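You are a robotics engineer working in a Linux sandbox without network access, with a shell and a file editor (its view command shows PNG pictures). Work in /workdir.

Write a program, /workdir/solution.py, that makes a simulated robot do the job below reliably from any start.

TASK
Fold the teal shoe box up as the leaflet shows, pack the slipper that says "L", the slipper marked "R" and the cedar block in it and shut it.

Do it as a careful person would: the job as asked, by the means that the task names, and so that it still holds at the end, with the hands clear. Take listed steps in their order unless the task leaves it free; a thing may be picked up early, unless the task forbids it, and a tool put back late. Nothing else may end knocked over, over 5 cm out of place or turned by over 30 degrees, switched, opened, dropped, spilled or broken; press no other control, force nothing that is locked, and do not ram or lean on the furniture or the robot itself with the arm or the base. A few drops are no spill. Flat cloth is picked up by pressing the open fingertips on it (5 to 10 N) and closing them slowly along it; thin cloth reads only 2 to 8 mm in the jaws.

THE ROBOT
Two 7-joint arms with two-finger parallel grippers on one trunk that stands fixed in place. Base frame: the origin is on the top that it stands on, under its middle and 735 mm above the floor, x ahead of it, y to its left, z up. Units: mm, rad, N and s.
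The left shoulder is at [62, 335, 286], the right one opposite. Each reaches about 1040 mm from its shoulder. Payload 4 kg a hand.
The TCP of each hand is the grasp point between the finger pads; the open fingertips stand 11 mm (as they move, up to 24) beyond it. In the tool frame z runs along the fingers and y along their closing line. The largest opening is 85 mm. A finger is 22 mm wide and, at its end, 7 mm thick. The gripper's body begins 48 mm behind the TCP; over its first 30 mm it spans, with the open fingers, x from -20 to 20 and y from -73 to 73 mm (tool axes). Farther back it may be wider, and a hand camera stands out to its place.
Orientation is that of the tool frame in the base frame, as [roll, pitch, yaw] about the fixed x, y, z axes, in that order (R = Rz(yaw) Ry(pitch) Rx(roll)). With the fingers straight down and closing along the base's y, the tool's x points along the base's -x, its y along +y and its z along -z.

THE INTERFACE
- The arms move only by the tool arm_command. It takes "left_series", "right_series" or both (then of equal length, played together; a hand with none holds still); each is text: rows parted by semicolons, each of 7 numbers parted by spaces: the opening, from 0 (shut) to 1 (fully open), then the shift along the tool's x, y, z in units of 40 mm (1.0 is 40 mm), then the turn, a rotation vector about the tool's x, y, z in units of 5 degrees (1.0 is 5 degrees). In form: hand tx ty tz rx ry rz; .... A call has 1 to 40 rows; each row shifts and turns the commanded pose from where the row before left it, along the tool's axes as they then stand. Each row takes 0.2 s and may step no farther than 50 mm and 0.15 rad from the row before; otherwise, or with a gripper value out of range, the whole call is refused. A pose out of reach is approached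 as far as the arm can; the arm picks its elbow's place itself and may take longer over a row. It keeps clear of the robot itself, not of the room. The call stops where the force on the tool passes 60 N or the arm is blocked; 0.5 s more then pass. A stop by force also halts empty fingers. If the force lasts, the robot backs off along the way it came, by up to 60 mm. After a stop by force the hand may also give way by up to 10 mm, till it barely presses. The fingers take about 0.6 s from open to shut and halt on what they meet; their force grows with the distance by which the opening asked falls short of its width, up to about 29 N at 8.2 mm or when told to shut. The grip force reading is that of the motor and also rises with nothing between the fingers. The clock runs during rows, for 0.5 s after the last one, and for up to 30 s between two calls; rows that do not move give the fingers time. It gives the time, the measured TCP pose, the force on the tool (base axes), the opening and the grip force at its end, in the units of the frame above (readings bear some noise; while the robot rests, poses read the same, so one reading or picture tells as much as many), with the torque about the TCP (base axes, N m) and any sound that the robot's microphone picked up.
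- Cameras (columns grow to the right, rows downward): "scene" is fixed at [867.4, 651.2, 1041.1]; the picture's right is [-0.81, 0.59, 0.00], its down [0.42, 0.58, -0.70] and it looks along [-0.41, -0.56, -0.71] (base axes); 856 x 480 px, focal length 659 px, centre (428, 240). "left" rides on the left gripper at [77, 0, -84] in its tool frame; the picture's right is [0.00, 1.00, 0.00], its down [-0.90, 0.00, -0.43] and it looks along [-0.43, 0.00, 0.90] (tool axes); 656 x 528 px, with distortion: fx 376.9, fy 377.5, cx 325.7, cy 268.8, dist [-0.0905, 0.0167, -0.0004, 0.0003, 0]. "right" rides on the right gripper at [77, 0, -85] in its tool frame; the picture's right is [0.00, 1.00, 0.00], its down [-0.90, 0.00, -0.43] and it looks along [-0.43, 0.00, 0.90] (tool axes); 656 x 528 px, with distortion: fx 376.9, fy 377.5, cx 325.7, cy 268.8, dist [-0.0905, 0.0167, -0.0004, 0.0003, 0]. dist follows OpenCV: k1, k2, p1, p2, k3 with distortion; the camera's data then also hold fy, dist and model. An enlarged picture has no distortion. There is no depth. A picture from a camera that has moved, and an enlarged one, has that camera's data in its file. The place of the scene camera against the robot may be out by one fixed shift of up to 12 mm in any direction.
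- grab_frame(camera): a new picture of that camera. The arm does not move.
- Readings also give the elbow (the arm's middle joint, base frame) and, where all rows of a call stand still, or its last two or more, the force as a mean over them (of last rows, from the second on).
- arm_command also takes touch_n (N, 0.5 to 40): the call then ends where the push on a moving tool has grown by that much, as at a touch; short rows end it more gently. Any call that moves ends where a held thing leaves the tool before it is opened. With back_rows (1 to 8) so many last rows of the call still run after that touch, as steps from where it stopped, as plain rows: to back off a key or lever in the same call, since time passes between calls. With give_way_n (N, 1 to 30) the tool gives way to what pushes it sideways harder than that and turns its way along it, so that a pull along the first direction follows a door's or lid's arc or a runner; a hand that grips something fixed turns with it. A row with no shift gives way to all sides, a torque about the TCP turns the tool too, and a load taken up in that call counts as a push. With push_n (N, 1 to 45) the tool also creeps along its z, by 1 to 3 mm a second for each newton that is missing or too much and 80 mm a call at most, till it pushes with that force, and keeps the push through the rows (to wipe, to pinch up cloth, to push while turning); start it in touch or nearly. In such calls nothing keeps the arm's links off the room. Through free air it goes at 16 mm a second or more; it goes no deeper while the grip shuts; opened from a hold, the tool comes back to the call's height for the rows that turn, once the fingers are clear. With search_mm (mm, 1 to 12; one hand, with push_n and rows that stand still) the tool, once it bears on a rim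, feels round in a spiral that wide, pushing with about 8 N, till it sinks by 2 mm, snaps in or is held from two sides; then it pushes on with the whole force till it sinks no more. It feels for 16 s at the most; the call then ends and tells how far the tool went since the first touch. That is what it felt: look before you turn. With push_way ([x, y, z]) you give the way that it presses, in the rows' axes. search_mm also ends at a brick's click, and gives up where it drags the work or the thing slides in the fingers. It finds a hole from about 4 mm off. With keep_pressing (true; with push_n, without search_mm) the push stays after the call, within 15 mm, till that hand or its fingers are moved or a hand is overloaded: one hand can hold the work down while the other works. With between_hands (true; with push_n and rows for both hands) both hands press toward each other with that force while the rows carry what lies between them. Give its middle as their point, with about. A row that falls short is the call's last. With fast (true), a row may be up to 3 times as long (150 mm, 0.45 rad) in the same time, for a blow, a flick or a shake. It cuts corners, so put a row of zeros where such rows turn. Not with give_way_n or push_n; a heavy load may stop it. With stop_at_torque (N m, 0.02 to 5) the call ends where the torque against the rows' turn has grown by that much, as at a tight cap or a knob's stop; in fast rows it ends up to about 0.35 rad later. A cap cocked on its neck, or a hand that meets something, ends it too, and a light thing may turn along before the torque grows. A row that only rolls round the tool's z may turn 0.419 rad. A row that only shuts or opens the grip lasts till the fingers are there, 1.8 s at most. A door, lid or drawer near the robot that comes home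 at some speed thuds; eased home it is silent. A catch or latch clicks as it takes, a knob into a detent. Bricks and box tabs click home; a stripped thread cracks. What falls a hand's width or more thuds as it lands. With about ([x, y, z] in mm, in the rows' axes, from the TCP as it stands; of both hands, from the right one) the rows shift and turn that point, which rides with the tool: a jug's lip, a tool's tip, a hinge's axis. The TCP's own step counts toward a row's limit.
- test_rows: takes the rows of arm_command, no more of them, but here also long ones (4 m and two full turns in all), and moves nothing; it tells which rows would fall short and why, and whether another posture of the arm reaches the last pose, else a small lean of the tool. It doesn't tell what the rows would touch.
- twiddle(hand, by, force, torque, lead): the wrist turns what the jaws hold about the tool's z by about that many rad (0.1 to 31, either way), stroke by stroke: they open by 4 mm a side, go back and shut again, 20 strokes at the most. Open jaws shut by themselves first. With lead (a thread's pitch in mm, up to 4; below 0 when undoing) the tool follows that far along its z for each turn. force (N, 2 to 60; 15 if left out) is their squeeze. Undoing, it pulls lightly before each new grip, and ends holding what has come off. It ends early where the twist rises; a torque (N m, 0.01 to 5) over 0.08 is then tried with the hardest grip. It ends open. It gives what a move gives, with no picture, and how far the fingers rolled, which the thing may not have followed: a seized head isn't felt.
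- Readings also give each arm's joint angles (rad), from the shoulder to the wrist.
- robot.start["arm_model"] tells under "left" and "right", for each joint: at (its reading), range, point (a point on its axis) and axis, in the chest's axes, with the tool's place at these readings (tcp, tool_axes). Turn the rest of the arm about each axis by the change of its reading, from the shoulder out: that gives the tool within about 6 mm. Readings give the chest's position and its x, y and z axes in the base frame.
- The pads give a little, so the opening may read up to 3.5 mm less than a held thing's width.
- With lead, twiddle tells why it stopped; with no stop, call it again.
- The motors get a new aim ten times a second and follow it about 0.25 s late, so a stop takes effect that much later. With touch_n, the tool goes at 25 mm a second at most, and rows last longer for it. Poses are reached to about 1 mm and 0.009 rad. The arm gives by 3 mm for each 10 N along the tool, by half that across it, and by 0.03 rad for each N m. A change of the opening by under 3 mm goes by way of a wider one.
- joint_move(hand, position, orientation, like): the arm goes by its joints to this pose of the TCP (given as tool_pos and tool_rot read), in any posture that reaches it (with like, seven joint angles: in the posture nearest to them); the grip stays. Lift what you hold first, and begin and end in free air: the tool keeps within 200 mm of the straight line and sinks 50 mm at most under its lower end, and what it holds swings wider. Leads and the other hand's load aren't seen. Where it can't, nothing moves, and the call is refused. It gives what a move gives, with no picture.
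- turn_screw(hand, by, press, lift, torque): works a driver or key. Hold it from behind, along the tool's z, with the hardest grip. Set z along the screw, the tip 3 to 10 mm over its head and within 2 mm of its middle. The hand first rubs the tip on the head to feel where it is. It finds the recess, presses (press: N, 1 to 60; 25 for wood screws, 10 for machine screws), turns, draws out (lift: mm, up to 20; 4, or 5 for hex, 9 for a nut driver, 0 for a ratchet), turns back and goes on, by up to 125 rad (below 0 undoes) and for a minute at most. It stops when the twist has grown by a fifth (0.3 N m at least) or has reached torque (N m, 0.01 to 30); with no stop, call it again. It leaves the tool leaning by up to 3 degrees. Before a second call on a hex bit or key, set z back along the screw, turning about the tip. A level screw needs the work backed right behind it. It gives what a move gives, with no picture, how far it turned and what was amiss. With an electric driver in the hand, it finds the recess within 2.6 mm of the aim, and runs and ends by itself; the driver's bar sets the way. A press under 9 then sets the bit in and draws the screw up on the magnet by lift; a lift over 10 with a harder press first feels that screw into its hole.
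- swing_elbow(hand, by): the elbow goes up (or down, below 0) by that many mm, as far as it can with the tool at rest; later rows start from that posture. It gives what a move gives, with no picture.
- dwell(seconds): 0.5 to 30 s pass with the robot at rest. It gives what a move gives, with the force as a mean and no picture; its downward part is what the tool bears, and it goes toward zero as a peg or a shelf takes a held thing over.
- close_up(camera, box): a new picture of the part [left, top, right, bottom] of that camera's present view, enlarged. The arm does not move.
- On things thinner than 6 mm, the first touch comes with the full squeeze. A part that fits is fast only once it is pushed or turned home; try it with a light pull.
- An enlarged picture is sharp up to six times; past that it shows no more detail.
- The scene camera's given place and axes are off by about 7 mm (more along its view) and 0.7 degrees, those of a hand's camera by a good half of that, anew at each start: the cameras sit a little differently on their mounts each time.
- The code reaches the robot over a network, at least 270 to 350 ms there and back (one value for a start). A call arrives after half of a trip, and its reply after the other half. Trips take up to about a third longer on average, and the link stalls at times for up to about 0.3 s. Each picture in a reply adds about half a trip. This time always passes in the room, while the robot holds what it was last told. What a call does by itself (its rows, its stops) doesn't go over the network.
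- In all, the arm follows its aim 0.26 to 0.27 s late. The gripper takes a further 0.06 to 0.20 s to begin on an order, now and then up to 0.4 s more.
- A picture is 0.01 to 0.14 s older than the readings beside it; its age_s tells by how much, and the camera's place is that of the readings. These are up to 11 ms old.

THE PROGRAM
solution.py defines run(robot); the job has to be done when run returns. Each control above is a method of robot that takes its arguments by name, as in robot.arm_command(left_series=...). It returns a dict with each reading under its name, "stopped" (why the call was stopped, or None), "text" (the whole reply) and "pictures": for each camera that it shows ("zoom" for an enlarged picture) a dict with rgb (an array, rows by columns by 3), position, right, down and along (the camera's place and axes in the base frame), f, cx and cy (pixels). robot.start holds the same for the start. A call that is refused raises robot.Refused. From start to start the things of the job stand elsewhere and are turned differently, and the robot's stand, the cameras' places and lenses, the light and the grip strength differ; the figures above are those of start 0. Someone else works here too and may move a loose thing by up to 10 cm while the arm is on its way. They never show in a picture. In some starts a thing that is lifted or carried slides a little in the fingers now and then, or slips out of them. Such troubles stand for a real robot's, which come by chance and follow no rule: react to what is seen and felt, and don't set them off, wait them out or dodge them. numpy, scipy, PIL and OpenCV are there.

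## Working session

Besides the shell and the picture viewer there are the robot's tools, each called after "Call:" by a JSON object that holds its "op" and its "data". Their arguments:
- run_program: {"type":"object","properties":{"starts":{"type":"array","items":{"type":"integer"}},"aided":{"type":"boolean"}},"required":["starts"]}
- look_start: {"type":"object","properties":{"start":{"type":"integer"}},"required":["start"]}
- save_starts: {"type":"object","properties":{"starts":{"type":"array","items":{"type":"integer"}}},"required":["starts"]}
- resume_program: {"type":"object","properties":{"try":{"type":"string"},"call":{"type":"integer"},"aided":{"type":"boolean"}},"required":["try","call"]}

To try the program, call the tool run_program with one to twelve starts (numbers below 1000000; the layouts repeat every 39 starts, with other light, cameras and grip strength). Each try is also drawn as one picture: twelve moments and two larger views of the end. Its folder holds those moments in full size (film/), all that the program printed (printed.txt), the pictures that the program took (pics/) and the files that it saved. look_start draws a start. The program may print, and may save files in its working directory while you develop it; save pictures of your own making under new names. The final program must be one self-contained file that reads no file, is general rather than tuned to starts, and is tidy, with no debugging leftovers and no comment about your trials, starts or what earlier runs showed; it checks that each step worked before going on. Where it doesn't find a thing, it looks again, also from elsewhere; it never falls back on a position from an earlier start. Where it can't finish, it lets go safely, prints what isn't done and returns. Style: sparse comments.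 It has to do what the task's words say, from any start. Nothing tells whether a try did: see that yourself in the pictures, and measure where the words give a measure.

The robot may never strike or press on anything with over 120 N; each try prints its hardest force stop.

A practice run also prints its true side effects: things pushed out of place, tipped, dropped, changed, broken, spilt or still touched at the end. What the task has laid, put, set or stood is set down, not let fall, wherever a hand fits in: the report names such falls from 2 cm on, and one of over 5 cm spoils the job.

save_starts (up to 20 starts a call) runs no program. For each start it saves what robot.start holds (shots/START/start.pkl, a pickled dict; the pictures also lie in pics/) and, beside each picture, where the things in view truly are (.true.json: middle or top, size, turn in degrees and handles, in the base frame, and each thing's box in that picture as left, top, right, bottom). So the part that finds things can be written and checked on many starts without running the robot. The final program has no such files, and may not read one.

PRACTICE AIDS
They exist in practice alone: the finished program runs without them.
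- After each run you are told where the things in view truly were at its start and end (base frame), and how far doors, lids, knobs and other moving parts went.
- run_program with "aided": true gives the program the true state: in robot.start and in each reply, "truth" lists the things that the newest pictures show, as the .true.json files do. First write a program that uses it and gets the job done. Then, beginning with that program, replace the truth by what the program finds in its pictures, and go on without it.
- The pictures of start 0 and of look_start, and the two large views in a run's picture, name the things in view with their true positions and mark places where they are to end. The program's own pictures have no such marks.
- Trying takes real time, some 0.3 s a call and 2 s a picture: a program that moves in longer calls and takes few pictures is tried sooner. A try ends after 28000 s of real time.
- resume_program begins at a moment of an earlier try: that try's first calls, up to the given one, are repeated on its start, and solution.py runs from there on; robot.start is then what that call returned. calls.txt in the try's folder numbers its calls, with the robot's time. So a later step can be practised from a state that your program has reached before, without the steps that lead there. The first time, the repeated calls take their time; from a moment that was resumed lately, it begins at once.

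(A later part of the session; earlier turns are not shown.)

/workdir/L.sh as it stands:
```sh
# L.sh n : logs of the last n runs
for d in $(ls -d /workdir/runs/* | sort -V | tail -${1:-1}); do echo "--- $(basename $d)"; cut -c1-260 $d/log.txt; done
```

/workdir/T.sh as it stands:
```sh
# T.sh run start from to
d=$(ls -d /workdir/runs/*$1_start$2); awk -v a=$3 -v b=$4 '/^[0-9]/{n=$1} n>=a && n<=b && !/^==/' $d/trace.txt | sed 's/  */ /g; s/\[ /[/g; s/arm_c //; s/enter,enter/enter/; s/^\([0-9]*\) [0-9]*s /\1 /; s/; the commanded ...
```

```bash
cd /workdir && cat dev/wrap.py; cat fake.py; cat off.py; cat ed.py; cat replay.py
```

```text
# ======== development wrapper
import builtins, time, pickle, base64, traceback, sys
np.set_printoptions(precision=1, suppress=True, linewidth=200)
_log = open('log.txt', 'w'); _tr = open('trace.txt', 'w')
def trace(*a): builtins.print(*a, file=_tr, flush=True)
def log(*a): builtins.print(f'#{spy.calls}', *a, file=_log, flush=True); trace('==', *a)
def print(*a):
    builtins.print(*a); tb = sys.exc_info()[2]
    log('PRINT', *a, '@' + ','.join(f'{f.name}:{f.lineno}' for f in traceback.extract_tb(tb)[1:] if f.name != 'g') if tb else '')
def abbr(k): return k if isinstance(k, str) else ''.join(w[0] for w in k[0].split()) + '+-'[k[1] < 0]
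TN = {'front wall': 'front', 'back wall': 'back', 'lid': 'lid', 'tuck flap': 'flap', 'flap': 'flap', 'lid flap': 'flap'}
for _w, _s in (('right', 1), ('left', -1)):
    for _a, _b in (('front ear', 'front ear'), ('back ear', 'back ear'), ('outer wall', 'outer'), ('wall top', 'top'), ('inner wall', 'inner'), ('wing', 'wing'), ('lid wing', 'wing'), ('dust flap', 'wing')):
        TN[f'{_w} {_a}'] = (_b, _s)
class Spy:
    def __init__(s, robot):
        s.r = robot; s.Refused = robot.Refused; s.calls = RESUME[0] if RESUME else 0; s.rec = []; s.ang = {}; s.box = None; s.things = []; s.n = 0; s.clock = 0
        s.start = dict(robot.start)
        if 'left_tool_pos' not in s.start: s.start.update(robot.dwell(seconds=0.5)); s.calls += 1
        if RESUME: s.start.update(pickle.loads(base64.b64decode(RESUME[1]))['start'])
        s.note(s.start); s.rec.append(('start', {}, s.lean(s.start)))
    def lean(s, r):
        return {**r, 'pictures': {k: {**p, 'rgb': None} for k, p in (r.get('pictures') or {}).items()}}
    def note(s, r):
        s.clock = r.get('clock', s.clock)
        for t in r.get('truth') or []:
            n = t['name'].replace('teal shoe box', '').strip()
            if n == '': s.box = Place(*t['centre'][:2], t['yaw'] - 90); s.tilt = t['tilt']
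            elif 'now' in t: s.ang[TN.get(n, n)] = t['now']
            elif n in ('slipper', 'cedar block'): s.things = [o for o in s.things if o['name'] != n or np.linalg.norm(vec(*o['centre']) - t['centre']) > 20] + [t]
    def __getattr__(s, name):
        def call(**kw):
            where = ','.join(f.name for f in traceback.extract_stack()[:-1] if f.filename == run.__code__.co_filename and f.name not in ('run', 'carry_out', 'play', 'move', 'g', '<listcomp>', '<module>'))
            try: r = getattr(s.r, name)(**kw)
            except s.Refused as e:
                s.calls += 1; s.rec.append((name, kw, str(e))); log('REFUSED', name, where, str(e)[:150]); raise
            s.calls += 1; s.note(r); s.rec.append((name, kw, s.lean(r)))
            if name not in ('grab_frame', 'close_up'):
                ex = [l for l in r['text'].split('\n') if l and not re.match('(left|right)[_ ]|chest|clock|stops so', l)]
                b = B.box if B and B.box else WORLD; out = []
                for h in HANDS:
                    if h + '_series' in kw or kw.get('hand') == h:
                        p = Pose(vec(*r[h + '_tool_pos']), Rotation.from_euler('xyz', r[h + '_tool_rot']).as_matrix(), r[h + '_width'])
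                        out.append(f"{h[0]} {b.local(tip_of(p))} g{p.gap:.1f} F{vec(*r[h + '_contact_force']) @ b.R}")
                trace(s.calls, '%.0fs' % s.clock, name[:5], where, *out, {k: v for k, v in kw.items() if k in ('push_n', 'touch_n')} or '', ex or '')
                if ex and not ('touch_n' in kw and len(ex) == 1 and 'heard' not in ex[0]) and not ('push_n' in kw and not r['stopped'] and 'heard' not in ' '.join(ex)): log('>>', where, ' | '.join(ex)[:170])
            return r
        return call
def hook(cls, name, after=None, before=None):
    f = getattr(cls, name)
    def g(self, *a, **k):
        if before: before(self, *a, **k)
        out = f(self, *a, **k)
        if after: after(self, out, *a, **k)
        return out
    setattr(cls, name, g)
def pl(p): return '(%.0f,%.0f,%.1f)' % (*p.c[:2], p.angle)
def keep_rgb(v, out, picture, *a):
    rgb = picture['rgb']
    if picture.get('dist') is not None: rgb = cv2.undistort(np.uint8(rgb), np.vstack([np.c_[np.diag(v.focal), v.centre], EZ]), vec(*picture['dist']))
    v.bgr = np.ascontiguousarray(np.uint8(rgb)[:, :, ::-1]); VIEWS.append(v); del VIEWS[:-8]
def overlay(name, views, b):
    ims = []
    for v in views:
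        im = v.bgr.copy(); im[v.open == 0] //= 2
        for f in b.faces() + [f for n, p in b.things.items() for f in p(THINGS[n].faces)]:
            cv2.polylines(im, [np.int32(np.clip(v.pixels(f), -5000, 5000) * 8)], True, (0, 0, 255), 1, cv2.LINE_AA, 3)
        ims.append(cv2.resize(im, (656, 528)))
    cv2.imwrite('v%03d_%s.jpg' % (spy.calls, name), np.hstack(ims))
SHOWN = {}
def state_text(b):
    out = [pl(b.box)]
    if spy.box: out.append('err(%.1f,%.1f,%.1f)' % (*spy.box.local(b.box.c)[:2], wrap(b.box.angle - spy.box.angle)) + (f' TILT{spy.tilt}' if spy.tilt else ''))
    for k in PANELS:
        e, t = round(b.angles.get(k, 0)), round(spy.ang.get(k, 0))
        o = SHOWN.get(k, (0, 0))
        if abs(e - o[0]) > 3 or abs(t - o[1]) > 1: out.append(f'{abbr(k)}={e}' + (f'/{t}' if spy.box else '')); SHOWN[k] = e, t
    return ' '.join(out)
def snapshot(tag):
    b = B
    st = dict(start={k: spy.start[k] for k in ('arm_model',)}, bench={k: v for k, v in b.__dict__.items() if k not in ('rig', 'eyes', 'planner')}, errors=b.eyes.errors, planner={k: v for k, v in b.planner.__dict__.items() if k != 'rig'},
              aim={h: tuple(p) for h, p in b.rig.aim.items()}, unsure=b.rig.unsure, steps=[{k: v for k, v in s.__dict__.items() if k in ('tried', 'locked', 'bent', 'toes', 'seated')} for s in STEPS])
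    enc = lambda v: ('P', *v.c[:2], v.angle, v.c[2]) if isinstance(v, Place) else tuple(map(enc, v)) if isinstance(v, tuple) else {k: enc(x) for k, x in v.items()} if isinstance(v, dict) else v
    st['bench'] = enc(st['bench']); SNAPS[spy.calls] = base64.b64encode(pickle.dumps(st, 2)).decode()
def restore(b):
    st = pickle.loads(base64.b64decode(RESUME[1]))
    dec = lambda v: (Place(*v[1:]) if isinstance(v[0], str) else tuple(map(dec, v))) if isinstance(v, tuple) else {k: dec(x) for k, x in v.items()} if isinstance(v, dict) else v
    b.__dict__.update(dec(st['bench'])); b.eyes.errors.update(st['errors']); b.planner.__dict__.update(st['planner']); b.rig.aim = {h: Pose(*p) for h, p in st['aim'].items()}; b.rig.unsure = st['unsure']
    for s, d in zip(STEPS, st['steps']):
        for k, v in d.items():
            if k == 'toes': s.toes[:] = v
            else: setattr(s, k, v)
VIEWS, STEPS, SNAPS, B, SH = [], [], {}, None, [0]
hook(View, '__init__', keep_rgb)
hook(Step, '__init__', lambda s, *a: STEPS.append(s))
hook(Bench, '__init__', lambda b, *a: globals().update(B=b))
hook(Bench, 'refined', lambda b, out, views, place, *a: (SH.append(out[2]), trace('   refined', pl(out[0]), 'moved %.1f share %.2f' % (out[0].apart(place), out[2]))))
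def inspected(b, views, *a, **k): log('  look s%.2f' % SH[-1], state_text(b)); overlay('look', VIEWS[-2:] if not views else views, b); snapshot('look')
hook(Bench, 'inspect', inspected)
hook(Eyes, 'calibrate', lambda e, out, *a: log('calibrated s%.2f' % out[1], e.errors['left'], e.errors['right']))
def things_text(b):
    out = []
    for n, p in b.things.items():
        T = [t for t in spy.things if t['name'] == n[:len(t['name'])]]
        t = min(T, key=lambda t: np.linalg.norm(t['centre'] - p.c)) if T else None
        out.append(f'{n[-1]}{pl(p)}' + (' e(%.0f,%.0f,%.0f)' % (*p.local(vec(*t['centre']))[:2], wrap(t['yaw'] - p.angle)) if t else ''))
    return ' '.join(out)
hook(Bench, 'find_things', lambda b, *a: (log('things', things_text(b)), overlay('things', VIEWS[-1:], b)))
hook(Bench, 'survey', lambda b, *a: (log('survey', state_text(b)), snapshot('survey')))
hook(Bench, 'feel_edge', lambda b, *a: (log('edge %.0f' % b.edge), snapshot('edge')))
hook(Bench, 'shift', None, lambda b, places: log('SHIFT to', pl(places[-1])))
hook(Planner, 'enter', None, lambda p, cs, *a, **k: trace('   enter', [(c.hand, c.key, round(float(c.merit), 2)) for c in cs or []]))
for _c in [c for c in list(globals().values()) if isinstance(c, type) and issubclass(c, Step) and 'act' in c.__dict__]:
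    hook(_c, 'act', None, lambda s: log('%.0fs' % spy.clock, s.name.upper(), s.tried or ''))
if RESUME:
    Bench.survey = restore
    _fe = Bench.feel_edge; Bench.feel_edge = lambda b: b.edge or _fe(b)
_run = run
def run(robot):
    global spy
    spy = Spy(robot); t = time.process_time()
    try: _run(spy)
    except StopIteration: pass
    except Exception: log(traceback.format_exc(limit=-4))
    finally:
        log('end %.0fs cpu %.0f' % (spy.clock, time.process_time() - t))
        pickle.dump(spy.rec, open('rec.pkl', 'wb'), 2); pickle.dump(SNAPS, open('snaps.pkl', 'wb'), 2)
import pickle,sys,json,glob,time,traceback,os
os.environ['OMP_NUM_THREADS']=os.environ['OPENBLAS_NUM_THREADS']='1'
open('/tmp/full.py','w').write(''.join(open(f).read() for f in sorted(glob.glob('/workdir/src/*.py'))))
exec(compile(''.join(open(f).read() for f in sorted(glob.glob('/workdir/src/*.py'))),'/tmp/full.py','exec'))
cv2.setNumThreads(1)
np.set_printoptions(precision=1, suppress=True, linewidth=200)
EDGE=dict(enumerate([510,440,450,515,450,540,465,505,440,495,510,445,500,515,455,505,485,362,410,500,475,465,460,450,500,470,455,495,510,445,460,505,445,445,510,505,740,505,390]))
def truth(s):
    T={}
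    for f in glob.glob(f'/workdir/shots/{s}/pics/*.true.json'):
        for t in json.load(open(f))['things']: T[t['name'],tuple(t.get('centre',()))]=t
    return list(T.values())
class Fake:
    class Refused(Exception): pass
    def __init__(s,n):
        s.start=pickle.load(open(f'/workdir/shots/{n}/start.pkl','rb')); s.edge=EDGE[n]; T=truth(n)
        r=Rig(s); s.arm=r.arm; s.q=dict(r.joints); s.cmd=dict(r.aim); s.calls=s.pics=s.jumps=0; s.t=0; s.width=None; s.held={}; s.notes=[]; s.force=0; s.low=0; s.tag=''; s.transit=False
        b=[t for t in T if t['name']=='teal shoe box'][0]; s.box=Place(*b['centre'][:2],b['yaw']-90); s.angles={}
        s.things=[(SLIPPER if t['name']=='slipper' else BLOCK,Place(*t['centre'][:2],t['yaw'],8)) for t in T if t['name'] in('slipper','cedar block')]
        if len(s.things)<3: s.things.append((BLOCK,Place(*(s.things[0][1].c[:2]+(5,150)),20,8)))
        s.board=[Place(*t['centre'][:2],t['yaw']) for t in T if 'board' in t['name']]
    def note(s,n,v=0):
        if v>-4 and v: return
        n+='/'+','.join(f.name for f in traceback.extract_stack() if f.filename=='/tmp/full.py' and f.name not in('run','carry_out','act','play','move','enter'))
        for i,o in enumerate(s.notes):
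            if o.startswith(n+':'): s.notes[i]=n+':%d'%min(v,int(o.split(':')[-1])); return
        s.notes.append(n+':%d'%v)
    def reply(s,stopped=None):
        r={'stopped':stopped,'text':'heard: click' if s.width==9.5 else ''}
        for h in HANDS:
            p,R,_,_=s.arm[h].forward(s.q[h][None]); g=s.cmd[h].gap
            if g>s.held.get(h,0): s.held.pop(h,None)
            r.update({h+'_tool_pos':p[0],h+'_tool_rot':Rotation.from_matrix(R[0]).as_euler('xyz'),h+'_width':max(g,s.held.get(h,0),s.width or 0),h+'_contact_force':s.box.R[:,0]*3,h+'_joint angles':s.q[h]})
        return r
    def check(s):
        B={h:s.arm[h].balls(s.q[h][None])[0] for h in HANDS}
        if clearance(*B.values())<0: s.note(f'ARMS@{s.tag}',clearance(*B.values()))
        for h in HANDS:
            s.low=min(s.low,(B[h][:,1]-B[h][:,3]).min()) if s.tag else 0
            if clearance(B[h],FIXTURES)<0: s.note(f'FIX@{s.tag}',clearance(B[h],FIXTURES))
            if (np.minimum(s.q[h]-s.arm[h].range[:,0],s.arm[h].range[:,1]-s.q[h])).min()<0: s.note(f'LIM@{s.tag}')
            if s.transit and s.angles.get('back',0)>60 and 'shut' not in s.tag:
                P=scatter(s.box(outlines(s.angles)))
                if clearance(B[h],np.c_[P,P[:,0]*0])<0: s.note(f'LID@{s.tag}',clearance(B[h],np.c_[P,P[:,0]*0]))
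    def arm_command(s,left_series=None,right_series=None,**o):
        rows={h:np.array([r.split() for r in t.split(';')],float) for h,t in zip(HANDS,(left_series,right_series)) if t}
        n=max(map(len,rows.values())); s.calls+=1; s.t+=1+.2*n; assert n<=40
        for i in range(n):
            for h,R in rows.items():
                r=R[i]; c=s.cmd[h]; assert np.linalg.norm(r[1:4])<=1.25 and np.linalg.norm(np.radians(5*r[4:]))<=.15
                c=s.cmd[h]=Pose(c.p+c.R@r[1:4]*40,c.R@Rotation.from_rotvec(np.radians(5*r[4:])).as_matrix(),r[0]*85)
                s.q[h]=s.arm[h].inverse(s.q[h][None],c.p[None],c.R[None],3)[0][0]
            if i%2: s.check()
        return s.reply('touch' if o.get('touch_n')==5 and c.p[0]-6<s.edge else None)
    def joint_move(s,hand,position,orientation,like):
        R=Rotation.from_euler('xyz',orientation).as_matrix(); q,e=s.arm[hand].inverse(np.array([like]),np.array([position]),R[None],15)
        if e[0]>.01: s.note('refused@'+s.tag); raise s.Refused
        q0=s.q[hand]; s.calls+=1; s.t+=2+np.abs(q[0]-q0).max(); s.jumps+=np.abs(q[0]-q0).max()>.1
        for t in np.linspace(0,1,8): s.q[hand]=q0+t*(q[0]-q0); s.check()
        s.cmd[hand]=Pose(vec(*position),R,s.cmd[hand].gap); return s.reply()
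    def grab_frame(s,camera):
        p=dict(s.start['pictures'][camera]); p.pop('dist',None); s.pics+=1
        if camera!='scene':
            c=s.cmd[camera]; p.update(position=c.p+c.R@vec(77,0,-85),right=c.R[:,1],down=c.R@vec(-cos(25.5),0,-sin(25.5)),along=c.R@vec(-sin(25.5),0,cos(25.5)))
        im=np.full(p['rgb'].shape,170,np.uint8); A=np.array([p[k] for k in('right','down','along')]).T
        for col,faces in [((50,110,110),s.box(outlines(s.angles)))]+[((20,20,20) if sh is SLIPPER else (140,90,75),pl(sh.faces)) for sh,pl in s.things]:
            for f in faces:
                n=unit(np.cross(f,np.roll(f,-1,0)).sum(0)); f=f+1.5*n*np.sign(n@(p['position']-f[0]))
                L=(f-p['position'])@A; cv2.fillPoly(im,[np.int32(8*np.clip(L[:,:2]/np.maximum(L[:,2:],5)*p['f']+[p['cx']-.5,p['cy']-.5],-5000,5000))],col,shift=3)
        p['rgb']=im; return {'pictures':{camera:p}}
def wrap_(cls,name,after=None,before=None):
    f=getattr(cls,name)
    def g(self,*a,**k):
        if before: before(self,*a,**k)
        out=f(self,*a,**k)
        if after: after(self,*a,**k)
        return out
    setattr(cls,name,g)
def both(**k): return {(n.replace('_',' '),s):v for n,v in k.items() for s in SIDES}
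RESULT={FrontWall:lambda s:{'front':89,**both(front_ear=-38)},BackEars:lambda s:both(back_ear=87),FrontEar:lambda s:{('front ear',s.side):87},InnerWalls:lambda s:both(top=20,inner=70),OuterWalls:lambda s:both(outer=15,inner=58),
  Walls:lambda s:{'back':85.4,'lid':-8,**both(outer=90,top=90,inner=90)},Pack:lambda s:{},Flap:lambda s:{'flap':33,'lid':-2},Shut:lambda s:{'flap':88,'lid':92,**both(wing=89)}}
def pre(s):
    F.tag=s.name; F.notes.append('%s%.2f'%(s.name[0]+s.name.split()[-1][0],min(s.bench.planner.cast(v,s.bench.box)[0] for v in s.needs(s.bench.box))))
    F.width=s.width if isinstance(s,Pack) else 9.5 if isinstance(s,Walls) else 3
    if isinstance(s,Pack): F.src=s.bench.things[s.name]
def post(s):
    F.angles.update(RESULT[type(s)](s)); F.width=None; F.tag='after '+s.name
    if isinstance(s,Pack): F.things.remove(min(F.things,key=lambda t:np.linalg.norm(t[1].c-F.src.c)))
for c in RESULT: wrap_(c,'act',post,pre)
def shifted(b,hand,gap=0,height=0):
    if F.tag=='shift': F.box=b.box; F.notes.append('->(%d,%d,%d)'%(*b.box.c[:2],b.box.angle)); F.width=None
wrap_(Bench,'release',shifted); wrap_(Bench,'shift',None,lambda b,p:F.__dict__.update(tag='shift',width=3))
wrap_(Planner,'enter',lambda *a,**k:setattr(F,'transit',False),lambda *a,**k:setattr(F,'transit',True))
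wrap_(Bench,'feel_edge',lambda b:F.notes.append('edge%d'%b.edge))
wrap_(Bench,'survey',lambda b:F.notes.append('err%.1f'%b.box.apart(F.box)))
_print=print
def short(A): return ' '.join((k if isinstance(k,str) else ''.join(w[0] for w in k[0].split())+'+-'[k[1]<0])+'=%d'%v for k,v in A.items())
def checked(b,*a):
    bad={k:v for k,v in b.angles.items() if abs(v-F.angles.get(k,0))>8 and k[0] not in('top','inner')}
    if bad or b.box.apart(F.box)>4: F.notes.append('{%.0f %s}'%(b.box.apart(F.box),short(bad)))
wrap_(Bench,'inspect',checked)
def print(*a): F.notes.append('['+' '.join(map(str,a))[:60]+' @'+','.join(f.name for f in traceback.extract_tb(sys.exc_info()[2])[1:])+']') if 'is folded' not in a[0] else 0
def one(n):
    global F
    F=Fake(n); t=time.process_time(); b=F.box
    try: run(F)
    except Exception: F.notes.append(traceback.format_exc(limit=-3))
    return f'{n} ({b.c[0]:.0f},{b.c[1]:.0f},{b.angle:.0f}) '+' '.join(F.notes)+f' | c{F.calls} p{F.pics} j{F.jumps} {F.t:.0f}s cpu{time.process_time()-t:.0f} y{F.low:.0f}'
if __name__=='__main__':
    with multiprocessing.Pool(2) as p:
        for l in p.imap(one,list(map(int,sys.argv[1:]))): _print(l,flush=True)
exec(open('/workdir/fake.py').read().split("if __name__")[0]); print=_print
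def bench_at(n):
    global F
    F=Fake(n); b=Bench(F); b.survey(); b.edge=433; return b
import glob
def sub(old,new,n=1):
    fs=[f for f in sorted(glob.glob('/workdir/src/*.py')) if old in open(f).read()]
    assert len(fs)==1,(old,fs); t=open(fs[0]).read(); assert n==0 or t.count(old)==n,(old,t.count(old)); open(fs[0],'w').write(t.replace(old,new))
def between(a,b,new):
    fs=[f for f in sorted(glob.glob('/workdir/src/*.py')) if a in open(f).read()]
    assert len(fs)==1,(a,fs); t=open(fs[0]).read(); assert t.count(a)==1,(a,t.count(a)); i=t.index(a); j=t.index(b,i+1) if b else len(t); open(fs[0],'w').write(t[:i]+new+t[j:])
"""exec this, then G=load(run,start[,current=True]); patch G; replay(G, upto)"""
import os
os.environ['OMP_NUM_THREADS']=os.environ['OPENBLAS_NUM_THREADS']='1'
import pickle,glob,cv2,numpy as np
class Replay:
    class Refused(Exception): pass
    def __init__(s,d,upto=9999):
        s.rec=pickle.load(open(d+'/rec.pkl','rb')); s.start=s.rec[0][2]; s.i=0; s.upto=upto
        n=sum(r[0] in('grab_frame','close_up') for r in s.rec)
        fs=sorted(glob.glob(d+'/pics/*.png'),key=lambda f:int(os.path.basename(f).split('_')[0]))[-n:]
        s.pic=dict(zip([i for i,r in enumerate(s.rec) if r[0] in('grab_frame','close_up')],fs))
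    def get(s,i):
        n,k,r=s.rec[i]
        if i in s.pic:
            for p in r['pictures'].values(): p['rgb']=cv2.imread(s.pic[i])[:,:,::-1]
        return n,k,r
    def __getattr__(s,name):
        def call(**kw):
            s.i+=1
            if s.i>s.upto or s.i>=len(s.rec): raise StopIteration
            n,k,r=s.get(s.i); assert n==name,(s.i,n,name)
            if isinstance(r,str): raise s.Refused(r)
            return r
        return call
def load(run,start,current=False):
    d=glob.glob(f'/workdir/runs/{run:03d}_start{start}')[0]; os.makedirs('/tmp/rp',exist_ok=True); os.chdir('/tmp/rp')
    t=open(d+'/solution.py').read()
    if current: t=''.join(open(f).read() for f in sorted(glob.glob('/workdir/src/*.py')))+t[t.index('\nRESUME = '):t.index('# ======== dev')]+open('/workdir/dev/wrap.py').read()
    open('/tmp/rp/s.py','w').write(t); G={'D':d}; exec(compile(t,'/tmp/rp/s.py','exec'),G); return G
def replay(G,upto=9999): G['run'](Replay(G['D'],upto-(G['RESUME'][0] if G['RESUME'] else 0)))
```

```bash
cd /workdir && sh L.sh 2
```

```text
--- 046_start3
#12 calibrated s0.98 [ 0.2  0.8 -2.9 -0.2 -0.1  0.2] [ 2.6 -6.2 -0.3 -0.   0.1 -0.2]
#14 things L(284,201,91.1) e(1,-0,2) R(377,204,92.0) e(1,-1,-2) k(324,337,-176.6) e(-2,-1,-177)
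#14 survey (354,-312,-1.0) err(-1.1,-0.7,-0.0)
#14 38s FRONT WALL 
#35   look s0.99 (330,-326,-14.7) err(-0.6,-1.6,0.3) front=78/78 fe+=-6/-5 fe-=-4/-5
#35 91s FRONT WALL 1
#50   look s0.99 (330,-328,-14.9) err(-1.3,-1.4,0.1) front=91/92 fe+=-41/-40 fe-=-40/-40
#54 edge 433
#54 138s BACK EARS 
#68   look s0.99 (330,-328,-14.2) err(-0.4,-1.5,-0.2) be+=88/88 be-=87/88
#68 SHIFT to (340,-210,0.0)
#80   look s0.99 (340,-208,-0.2) err(-0.4,-0.7,-0.2) front=90/90
#80 206s FRONT EARS 
#95   look s1.00 (338,-208,-0.4) err(-0.7,-0.6,-0.4) front=92/92 fe+=87/87
#95 237s FRONT EARS 
#110   look s1.00 (337,-209,-0.3) err(-0.8,-1.1,-0.3) fe-=87/87
#110 268s INNER SIDE WALLS 
#124   look s0.95 (335,-211,-0.4) err(-1.3,-1.6,-0.4) front=89/89 t+=48/80 i+=45/11 t-=46/82 i-=44/6
#124 302s OUTER SIDE WALLS 
#137   look s0.90 (334,-211,-0.7) err(-1.3,-1.4,0.3) o+=18/17 t+=40/69 i+=40/9 o-=13/11 t-=41/75
#137 SHIFT to (380,-120,10.0)
#148   look s0.91 (378,-120,10.0) err(-1.1,-0.9,-0.0)
#148 349s BACK AND SIDE WALLS 
#175 >> act,roll,do stopped in row 8 (right hand): the held thing left the tool; the commanded pose is now the measured one
#177 >> act,seat heard: click, click
#191 >> act,seat heard: click, click
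#199   look s0.91 (375,-121,10.0) err(-5.0,-1.1,0.0) back=87/86 fe+=90/90 be+=90/90 o+=88/90 t+=90/95 i+=90/85 fe-=90/90 be-=90/90 o-=88/90 t-=90/94 i-=90/85
#199 482s SLIPPER L 
#213   look s0.91 (379,-120,10.0) err(-1.3,-1.0,0.0)
#213 520s SLIPPER R 
#227   look s0.90 (379,-120,10.0) err(-1.0,-1.2,0.0)
#227 559s CEDAR BLOCK 
#240   look s0.89 (382,-120,11.0) err(-0.3,-0.8,0.0) back=83/86
#240 589s TUCK FLAP 
#260   look s0.87 (383,-121,10.8) err(-1.0,-1.5,-0.2) lid=4/2 flap=39/34
#260 SHIFT to (340,-45,-0.0)
#271   look s0.82 (339,-44,0.2) err(-0.6,-1.2,0.2)
#271 647s SHUTTING THE LID 
#298   look s0.79 (338,-45,0.2) err(0.2,-1.1,0.2) back=86/88 lid=93/94 flap=88/85 w+=90/89 w-=90/89
#298 PRINT The box is folded, packed and shut. 
#298 end 717s cpu 20
--- 046_start14
#14 calibrated s0.99 [-1.5  2.1  0.2  0.1 -0.   0. ] [ 4.4 -4.1 -3.7  0.8 -0.1 -0.1]
#16 things L(219,380,19.0) e(-1,1,2) R(251,293,20.5) e(-1,0,-2) k(360,383,-65.7) e(0,1,-0)
#16 survey (281,-58,12.9) err(1.0,-0.8,-0.1)
#16 46s FRONT WALL 
#37   look s0.94 (259,-77,-0.9) err(1.2,-1.0,0.1) front=77/77 fe+=8/-2 fe-=-2/-2
#37 102s FRONT WALL 1
#53   look s0.98 (259,-77,-1.0) err(1.1,-0.8,-0.0) front=91/91 fe+=-40/-40 fe-=-41/-40
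#57 edge 433
#57 SHIFT to (340,-45,-0.0)
#69   look s0.98 (341,-45,0.0) err(0.4,-1.1,0.0) front=89/89
#69 180s BACK EARS 
#82   look s0.99 (342,-46,0.2) err(0.8,-0.9,0.2) be+=88/88 be-=88/88
#82 210s FRONT EARS 
#97   look s0.99 (341,-46,0.2) err(0.3,-0.5,0.2) front=92/91 fe+=87/88
#97 241s FRONT EARS 
#112   look s0.99 (341,-47,0.2) err(1.0,-1.6,0.2) fe-=87/87
#112 272s INNER SIDE WALLS 
#126   look s0.97 (342,-49,0.1) err(0.7,-1.8,0.1) t+=47/8 i+=46/81 t-=46/9 i-=47/80
#126 306s OUTER SIDE WALLS 
#139   look s0.91 (341,-46,0.2) err(0.5,-1.1,0.2) o+=9/15 t+=42/7 i+=43/75 o-=10/14 t-=41/8 i-=42/72
#139 332s OUTER SIDE WALLS 1
#152   look s0.93 (341,-48,-0.0) err(-0.2,0.4,-0.0) o+=12/20 t+=37/6 i+=39/66 o-=17/15 i-=38/69
#152 SHIFT to (350,-60,15.0)
#163   look s0.91 (350,-61,14.9) err(-0.1,-0.9,-0.1)
#163 377s BACK AND SIDE WALLS 
#213 PRINT back and side walls: the side wall did not fold over the ears @act:1350,roll:1383
#217 >> withdraw,grip heard: click, click
#223   look s0.89 (360,-59,14.1) err(0.5,-2.2,0.1) front=88/89 back=82/84 flap=5/0 o+=38/45 t+=32/-43 i+=32/99 w+=10/0 fe-=90/90 be-=90/90 o-=89/90 t-=90/79 i-=90/100
#223 526s BACK AND SIDE WALLS 1
#229 >> act,seat stopped in row 10 (right hand): the held thing left the tool; the commanded pose is now the measured one
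#238 PRINT back and side walls: the side wall did not fold over the ears @act:1350,roll:1383
#248   look s0.88 (357,-58,14.8) err(-0.0,-1.2,-0.2) o+=38/74 t+=38/-33 i+=36/99 w+=0/0 t-=90/85 i-=90/95
#248 585s BACK AND SIDE WALLS 2
#262 PRINT back and side walls: the side wall did not fold over the ears @act:1350,roll:1383
#272   look s0.91 (357,-57,15.7) err(0.3,-1.6,-0.3) o+=41/80 t+=39/-31
#272 642s BACK AND SIDE WALLS 3
#287 >> act,seat stopped in row 6 (left hand): the held thing left the tool; the commanded pose is now the measured one
#289 >> act,seat stopped in row 11 (left hand): the held thing left the tool; the commanded pose is now the measured one
#290 >> act,seat heard: click, click
#298   look s0.95 (356,-58,16.3) err(0.2,-1.2,0.3) fe+=90/90 be+=90/90 o+=89/90 t+=90/84 i+=90/95
#298 707s SLIPPER L 
#311   look s0.96 (356,-58,16.2) err(0.4,-1.4,0.2)
#311 737s SLIPPER R 
#326   look s0.91 (356,-58,16.2) err(0.6,-1.4,0.2)
#326 776s CEDAR BLOCK 
#341   look s0.94 (357,-58,16.4) err(0.6,-1.2,-0.6)
#341 811s TUCK FLAP 
#358   look s0.90 (357,-58,16.0) err(0.9,-1.3,-0.0) back=84/86 lid=4/1 flap=32/33 t-=90/83 i-=90/97
#358 SHIFT to (340,0,-0.0)
#369   look s0.83 (340,1,-0.1) err(0.2,-1.0,-0.1)
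#369 864s SHUTTING THE LID 
#396   look s0.80 (339,-0,-0.4) err(1.3,-1.0,-0.4) back=87/89 lid=93/93 flap=88/86 t+=90/76 i+=90/104 w+=90/88 t-=90/78 i-=90/102 w-=90/88
#396 PRINT The box is folded, packed and shut. 
#396 end 936s cpu 26
```

```bash
cd /workdir && sh T.sh 046 3 15 50; sh T.sh 046 14 17 34; sh T.sh 046 3 110 124;  sh T.sh 046 14 112 126
```

```text
15 act,stage,enter,travel r [164. 29.5 150.2] g0.0 F[-0.3 0.3 0.1] 
16 act,stage,enter,travel l [-31.8 76.9 149.7] g0.0 F[-0.7 0.1 0.2] 
 refined (355,-312,-1.0) moved 1.4 share 0.95
19 act,lower l [-30.9 75.8 44.1] g0.0 F[-0.5 0.4 0. ] r [164.1 27.8 51.5] g0.0 F[-0.4 -0.7 0.2] 
20 act,lower l [-30.2 76. 12.1] g0.0 F[0.7 -0.5 -1.1] r [165. 30.2 5.2] g0.0 F[0.3 -0.4 -1. ] {'touch_n': 8} 
21 act,push l [-29.4 75.2 4.5] g0.0 F[-6. 10.2 29.7] {'push_n': 30} 
22 act,pry r [165. 28.9 -2.4] g0.0 F[-0.4 -0.6 -0.5] 
23 act,pry,push r [159.6 29.8 -1.4] g0.0 F[11.5 -0.7 -4. ] {'push_n': 12} 
24 act,pry,push r [140.6 27.8 48.2] g0.0 F[9.6 -3.5 2.6] {'push_n': 12} 
25 act,do r [161.2 29.2 5.9] g0.0 F[0.9 0.7 0.9] 
26 act,do r [54. -44.8 44.8] g0.0 F[4. 0.4 2. ] 
27 act,do r [36.8 -45. 19.7] g0.0 F[5.7 0.1 17.4] 
28 act r [38. -45.4 16.2] g0.0 F[4.5 0.2 27.3] 
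29 act,do r [107.9 -44.2 151.1] g0.0 F[-0.9 0.3 -0.4] 
30 act l [-30.1 77.4 134.8] g0.0 F[-0.2 0.1 0. ] 
 enter [('left', (105, 12), 0.3), ('right', (-105, 12), 0.3)]
31 review,inspect,enter l [-31.2 116.9 303.1] g84.7 F[-0.7 0.6 1.4] r [-34. -117.2 318.5] g84.9 F[-0.1 0.2 -0.1] 
32 joint review,inspect,enter,arrive,jump l [-31.7 118.1 318.8] g84.7 F[0.6 -0.3 -0.2] 
33 joint review,inspect,enter,arrive,jump r [-31.8 -117.8 318.8] g84.9 F[-0. 0.5 0.8] 
 refined (330,-326,-14.7) moved 55.5 share 0.99
 enter [('right', 0, 0.3), ('left', (90, 15), 0.29)]
36 act,stage,enter l [-30.6 75.2 149.6] g0.1 F[-0.5 -1. -0.1] r [164.7 31.3 149.1] g0.2 F[0.1 0.5 1.2] 
 refined (330,-326,-14.7) moved 0.6 share 0.99
39 act,lower l [-30. 76.3 57. ] g0.1 F[0.2 0.6 -0.2] r [164.4 31.3 55.3] g0.2 F[0.3 -0.1 -0.2] 
40 act,lower l [-29.9 77.4 11.3] g0.1 F[-0.2 0.6 0.2] r [163.9 29.4 5.7] g0.2 F[-0.1 -0.3 0.5] {'touch_n': 8} 
41 act,push l [-28.8 76.6 4.5] g0.1 F[-8.3 8.8 30. ] {'push_n': 30} 
42 act,do r [53.9 -45. 42.5] g0.2 F[2.3 -0.5 0.4] 
43 act,do r [36.9 -45. 18.7] g0.2 F[3.3 0.5 22.7] 
44 act r [36.6 -45.1 17.7] g0.2 F[0.2 -2.1 40.9] 
45 act,do r [109.8 -45.2 150.9] g0.2 F[0.8 -0.5 0.2] 
46 act l [-29.7 77.8 138.9] g0.1 F[-0.2 -1. -1. ] 
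 enter [('left', (105, 12), 0.3), ('right', (-105, 12), 0.3)]
47 review,inspect,enter l [-30.8 119.3 311.2] g84.7 F[-0.2 -0.1 0.8] r [-32.5 -118.3 319.1] g84.9 F[-0.2 0.7 -0.1] 
48 joint review,inspect,enter,arrive,jump l [-31.2 118.1 318.4] g84.7 F[-0.8 1. 0.3] 
 refined (330,-328,-14.9) moved 1.9 share 0.99
 enter [('left', (np.float64(0.0), 90), 0.3)]
17 act,stage,enter,travel r [165.5 28.1 150.7] g0.0 F[0.8 0.2 -0.2] 
18 act,stage,enter,travel l [-30. 76.6 149.2] g0.0 F[0.6 0.3 0. ] 
 refined (281,-58,13.0) moved 0.6 share 1.00
21 act,lower l [-29.9 77.6 45.2] g0.0 F[-0.8 -1.1 0.1] r [164.8 30.2 51.1] g0.0 F[0. 0. 0.6] 
22 act,lower l [-29.6 77.4 11.9] g0.0 F[-0.4 0.4 0.1] r [165. 29.9 6. ] g0.0 F[-0.3 -0. -0.2] {'touch_n': 8} 
23 act,push l [-28.7 77.6 4.6] g0.0 F[0.1 4.4 29.4] {'push_n': 30} 
24 act,pry r [164.5 29.9 -0.5] g0.0 F[0.1 0.1 2.2] 
25 act,pry,push r [157.1 29.6 -0.5] g0.0 F[10.4 -1.6 0.1] {'push_n': 12} 
26 act,pry,push r [139. 27.6 46.6] g0.0 F[9.5 -3.2 2.2] {'push_n': 12} 
27 act,do r [161.8 30.7 6.2] g0.0 F[-0.7 -0.5 -0.8] 
28 act,do r [52.7 -43.7 43.1] g0.0 F[5. -0.5 1.8] 
29 act,do r [35.7 -43.5 18.3] g0.0 F[3.6 -0.8 17. ] 
30 act r [36. -43.5 15.5] g0.0 F[3.4 -4. 28.5] 
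31 act,do r [106.7 -44.2 150. ] g0.0 F[0.2 0.2 0. ] 
32 act l [-30. 77.4 148. ] g0.0 F[0.6 -0.5 -0.7] 
 enter [('left', (120, 12), 0.27), ('right', (-105, 12), 0.29)]
33 review,inspect,enter l [-61.1 104.8 316.3] g85.2 F[0. -0.8 -0.5] r [-34. -117.4 318.2] g85.4 F[-0.1 -0.4 -0.4] 
34 joint review,inspect,enter,arrive,jump l [-61.1 105.2 318.8] g85.2 F[0.3 0.8 -0.3] 
111 act,stage,enter l [-1.1 281.4 151.1] g0.2 F[0.7 -0.2 -0.3] r [0.9 -278.7 149.8] g0.0 F[0. 0. -0.2] 
 refined (337,-209,-0.2) moved 0.2 share 0.86
114 act,lower l [-0.6 281.4 50.3] g0.2 F[0.4 0.1 0.1] r [-0.2 -278.7 51.6] g0.0 F[0.3 0. -0.6] 
115 act,lower l [0.4 281.7 4.2] g0.2 F[0. -1.4 -0.3] r [-0.5 -281.6 5. ] g0.0 F[0.5 0.3 -0.7] {'touch_n': 8} 
116 act,do l [0.4 269. -0.4] g0.2 F[-0. 2.8 6. ] r [1. -271.7 -0.7] g0.0 F[-0.6 -2.4 4.7] 
117 act,do l [-0.3 248. 53.2] g0.2 F[-0.8 6.7 4. ] r [0.8 -249.8 53.3] g0.0 F[-0.2 -4.9 2.1] 
118 act,do l [0.5 274.9 -0.8] g0.2 F[0.1 0. 0. ] r [-0.2 -276.1 0.4] g0.0 F[0.5 0.5 -0.5] 
119 act,do l [0.1 197. 69.1] g0.2 F[-0.1 1.2 1.1] r [0.3 -198.3 68.1] g0.0 F[0.3 -1.5 0.3] 
120 act,do l [0.4 144.2 7.6] g0.2 F[1.5 0.7 3.7] r [-0.5 -146.3 8.5] g0.0 F[-1.8 -1.7 6. ] 
121 act,do l [1. 210.6 148.9] g0.2 F[0.5 -0.3 0.8] r [-0. -210.9 150.5] g0.0 F[-0.1 0.5 -0.2] 
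 enter [('left', (105, 12), 0.3), ('right', (-105, 12), 0.3)]
122 review,inspect,enter l [-32.5 118.4 319.2] g84.8 F[-0.1 -0. -1.1] r [-30.8 -117.1 317.9] g84.7 F[0.5 -0.4 -0.3] 
 refined (335,-211,-0.4) moved 3.2 share 0.95
 enter [('left', 0, 0.29), ('right', 0, 0.29)]
113 act,stage,enter l [-0.4 281.5 150.7] g0.1 F[0.6 -0. 0.9] r [-0.7 -281.4 151.5] g0.0 F[0.5 0.2 -0.3] 
 refined (341,-46,0.1) moved 0.6 share 0.91
116 act,lower l [0.6 281.2 50. ] g0.1 F[0.6 -0.7 0.2] r [-0.1 -282.7 49.3] g0.0 F[0.1 -0.6 -0.8] 
117 act,lower l [0.1 281.4 4.3] g0.1 F[-0.6 0.4 -0.5] r [-0.9 -281.6 4.5] g0.0 F[0.8 0.8 0. ] {'touch_n': 8} 
118 act,do l [-0.6 270.8 -0.4] g0.1 F[0.1 7.8 7.8] r [0.5 -269.2 -0.6] g0.0 F[0.1 -5.3 4.4] 
119 act,do l [-1.2 248.1 54.1] g0.1 F[-1.3 4.9 2.3] r [1.5 -247.2 53.9] g0.0 F[-1. -4.5 2.1] 
120 act,do l [-0.1 275.8 0.2] g0.1 F[-0. -0.3 -1. ] r [-0.1 -274.6 -0.6] g0.0 F[-0.9 -0.4 0.2] 
121 act,do l [-0.4 197.6 69. ] g0.1 F[-0.3 2.2 1.6] r [1. -198.1 68.2] g0.0 F[-0.4 -1.4 0.9] 
122 act,do l [-0.8 144.8 8.2] g0.1 F[-0.8 1.2 2.1] r [1.2 -144. 9.3] g0.0 F[-0. -2. 2.8] 
123 act,do l [-0.1 210.3 150.8] g0.1 F[0.1 -0.6 -0.8] r [1.2 -211. 151.9] g0.0 F[0.3 -0.5 -0.1] 
 enter [('left', (105, 12), 0.3), ('right', (-105, 12), 0.3)]
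124 review,inspect,enter l [-34.4 117.4 316.6] g84.9 F[0.7 -0.2 -0.3] r [-30.9 -115.7 320.2] g85.1 F[-0.8 -0.1 0.3] 
 refined (342,-49,0.1) moved 2.5 share 0.97
 enter [('left', 0, 0.29), ('right', 0, 0.29)]
```

```bash
cd /workdir && sh T.sh 046 3 170 194 | cut -c1-150; echo; sh T.sh 046 14 186 217 | cut -c1-130; sh T.sh 046 14 284 292 | cut -c1-130
```

```text
170 act,roll,enter,travel r [-0.8 -188.7 161.5] g85.2 F[0.2 0.3 0.1] 
171 act,roll,lower r [-1.1 -186. 93. ] g85.2 F[0.8 0.6 0.3] 
172 act,roll,lower r [0.2 -157.9 33.1] g85.2 F[-0.1 0.1 -0.3] {'touch_n': 8} 
173 act,roll,do r [2.3 -80.3 86.5] g85.8 F[2.1 -8.5 1.1] 
174 act,roll,do r [1. -92.7 23.6] g49.7 F[-0.5 -4.6 8.1] 
175 act,roll,do r [0.3 -97.6 21.6] g28.1 F[1.5 -3. 2.2] ['stopped in row 8 (right hand): the held thing left the tool
176 act,roll,do r [-0.7 -106.7 22.3] g9.2 F[1.5 -3.7 1.3] 
177 act,seat r [-0.5 -106.6 16.4] g10.0 F[-0.5 -3.8 3.1] ['heard: click, click']
178 act,seat r [2.4 -106.4 6.8] g9.9 F[-5.4 -2.8 31.2] 
179 act,seat r [1.5 -106.3 10.3] g9.9 F[1.5 -1.9 -4.3] 
180 act,push r [1.3 -106.1 7.2] g9.9 F[-2.6 -3.8 14.8] {'push_n': 15} 
181 act,leave_ear,grip l [-29.5 104.7 25.8] g34.8 F[0.1 0.2 0.9] 
182 act,leave_ear l [-7.2 104.4 170.8] g34.8 F[-0.3 -0. -1. ] 
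 enter [('left', 10, 0.28)]
183 act,roll,enter,travel l [-7.7 104. 329. ] g34.8 F[-0. 0.3 0.1] 
184 joint act,roll,enter,travel,jump l [1.8 183. 320.2] g34.8 F[0.1 -0.6 0.3] 
185 act,roll,enter,travel l [3.9 188.7 160.1] g85.2 F[1.1 0.5 0.4] 
186 act,roll,lower l [2.6 187.5 94.2] g85.2 F[0.9 0.3 0.3] 
187 act,roll,lower l [4.5 159.4 32.2] g85.2 F[0.7 1.2 0.4] {'touch_n': 8} 
188 act,roll,do l [4.3 75. 86.4] g85.2 F[-0.5 0.4 -0.6] 
189 act,roll,do l [0.5 91.3 25.6] g48.4 F[-1. 5.8 13.1] 
190 act,roll,do l [0.8 105. 25.8] g9.2 F[-0.2 2.9 9.1] 
191 act,seat l [0.9 105.2 17.1] g9.5 F[-0.2 3. 3.8] ['heard: click, click']
192 act,seat l [2. 104.6 7.1] g9.5 F[-2.2 8.3 29.1] 
193 act,seat l [-0. 104.7 10.1] g9.5 F[3.1 -2.2 -4.9] 
194 act,grip l [0.4 104.7 11.8] g39.6 F[-0.8 -0.3 -0.4] r [1.4 -105.2 9.5] g40.4 F[-1.9 -1.3 16.2] 

186 act,roll,lower r [-1.3 -186.5 92.2] g85.2 F[-0.2 -0.3 -1.3] 
187 act,roll,lower r [-0.5 -159.2 33.3] g85.2 F[0.8 -0.2 1. ] {'touch_n': 8} 
188 act,roll,do r [1.6 -79.6 87. ] g85.6 F[-0.2 -7.5 0.8] 
189 act,roll,do r [0.8 -93.4 24.3] g49.4 F[-1.1 -4. 8.8] 
190 act,roll,do r [-1.1 -105.6 21.7] g9.1 F[-2.4 -2.3 0.6] 
191 act,seat r [1.1 -104.6 18.6] g11.2 F[0.2 0.3 6.1] 
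192 act,seat r [3.9 -105.3 9. ] g9.5 F[-4.1 -2.5 35.1] 
193 act,seat r [4.6 -105.7 8.7] g9.2 F[-3.2 -6.1 33.7] 
194 act,seat r [-0.1 -105.1 15.9] g13.2 F[0.9 1. 0.1] 
195 act,seat r [1.1 -104.2 10.3] g13.2 F[-2.9 0.7 13.3] 
196 act,seat r [0.9 -105.9 10.1] g9.1 F[-4.8 -0.7 13.3] 
197 act,seat r [-0.5 -105.8 18. ] g9.1 F[0.4 -0.2 2.4] 
198 act,seat r [0.7 -105.9 10.3] g9.4 F[-7.3 -3.7 41.1] 
199 act,seat r [0.8 -105.9 10.2] g9.4 F[-7.8 -3.4 41.4] 
200 act,seat r [-0.3 -105.1 17.3] g11.0 F[-0.2 -0.8 2.1] 
201 act,seat r [1.3 -105. 9.4] g10.4 F[-7.2 -1.9 35.2] 
202 act,seat r [1.4 -106. 9.1] g9.4 F[-3.4 -2.6 33.7] 
203 act,seat r [1.1 -105.6 9.8] g9.6 F[0.2 -1.4 -0.7] 
204 act,push r [0.8 -105.5 9.8] g9.6 F[-2.9 -4. 13.5] {'push_n': 15} 
205 act,leave_ear,grip l [-30.4 104.1 25.1] g34.6 F[-0.9 -0.3 -0.3] 
206 act,leave_ear l [-7.4 104.7 168.2] g34.6 F[-0.5 -0.4 -0.1] 
 enter [('left', 18, 0.23)]
207 act,roll,enter,travel l [5.8 188.7 158.8] g85.3 F[-0.2 -0.6 -0.3] 
208 joint act,roll,enter,arrive,jump l [6.3 189. 160.4] g85.3 F[0.3 0.1 0.1] 
209 act,roll,lower l [7.7 185.4 91.4] g85.3 F[0.2 -1.3 0. ] 
210 act,roll,lower l [8.3 159.2 33.9] g85.3 F[0.2 -0.1 -0.1] {'touch_n': 8} 
211 act,roll,do l [6.2 76.9 90.3] g87.3 F[-1.4 4.9 16.1] 
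212 act,roll,do l [9.4 88.7 45.1] g81.0 F[6.6 5.1 35.6] 
213 act,roll,do l [7. 109.7 41.2] g79.9 F[3.1 12.2 21. ] 
214 withdraw l [7.7 112.3 44. ] g78.3 F[1.1 4.8 8.5] {'touch_n': 3} ["stopped in row 1 (left hand): touch
215 withdraw,grip l [7.6 109.5 42.9] g85.2 F[-1.3 -0.1 0.5] 
216 withdraw l [20.1 108.4 168.4] g85.2 F[0.1 0.7 0.3] 
217 withdraw,grip r [1.5 -103.4 9.8] g30.2 F[-3.5 1.1 14.5] ['heard: click, click']
284 act,roll,do l [8. 74.8 84.9] g85.3 F[-0.9 1.5 -0.5] 
285 act,roll,do l [0.3 92.4 24.7] g50.2 F[-0.1 5.4 10.2] 
286 act,roll,do l [1.7 105.3 21.8] g9.3 F[1.9 -1.9 2.2] 
287 act,seat l [-0.5 104.6 15.4] g12.8 F[1.6 -1.2 0.4] ['stopped in row 6 (left hand): the held thing left the tool
288 act,seat l [-0.4 105.5 16.2] g10.8 F[1.4 1.4 -0.6] 
289 act,seat l [1. 105.8 10.4] g9.7 F[-0.3 2.5 3.7] ['stopped in row 11 (left hand): the held thing left the tool
290 act,seat l [1.6 105.3 7.6] g10.3 F[-2.8 9.5 35.5] ['heard: click, click']
291 act,seat l [0.4 105.7 10.4] g9.5 F[1.1 1. -0.9] 
292 act,grip l [0.6 105.3 12.8] g39.7 F[0.2 0.4 0.7] r [3.7 -103.6 9.7] g39.8 F[-2.4 -0.4 15.8] 
```

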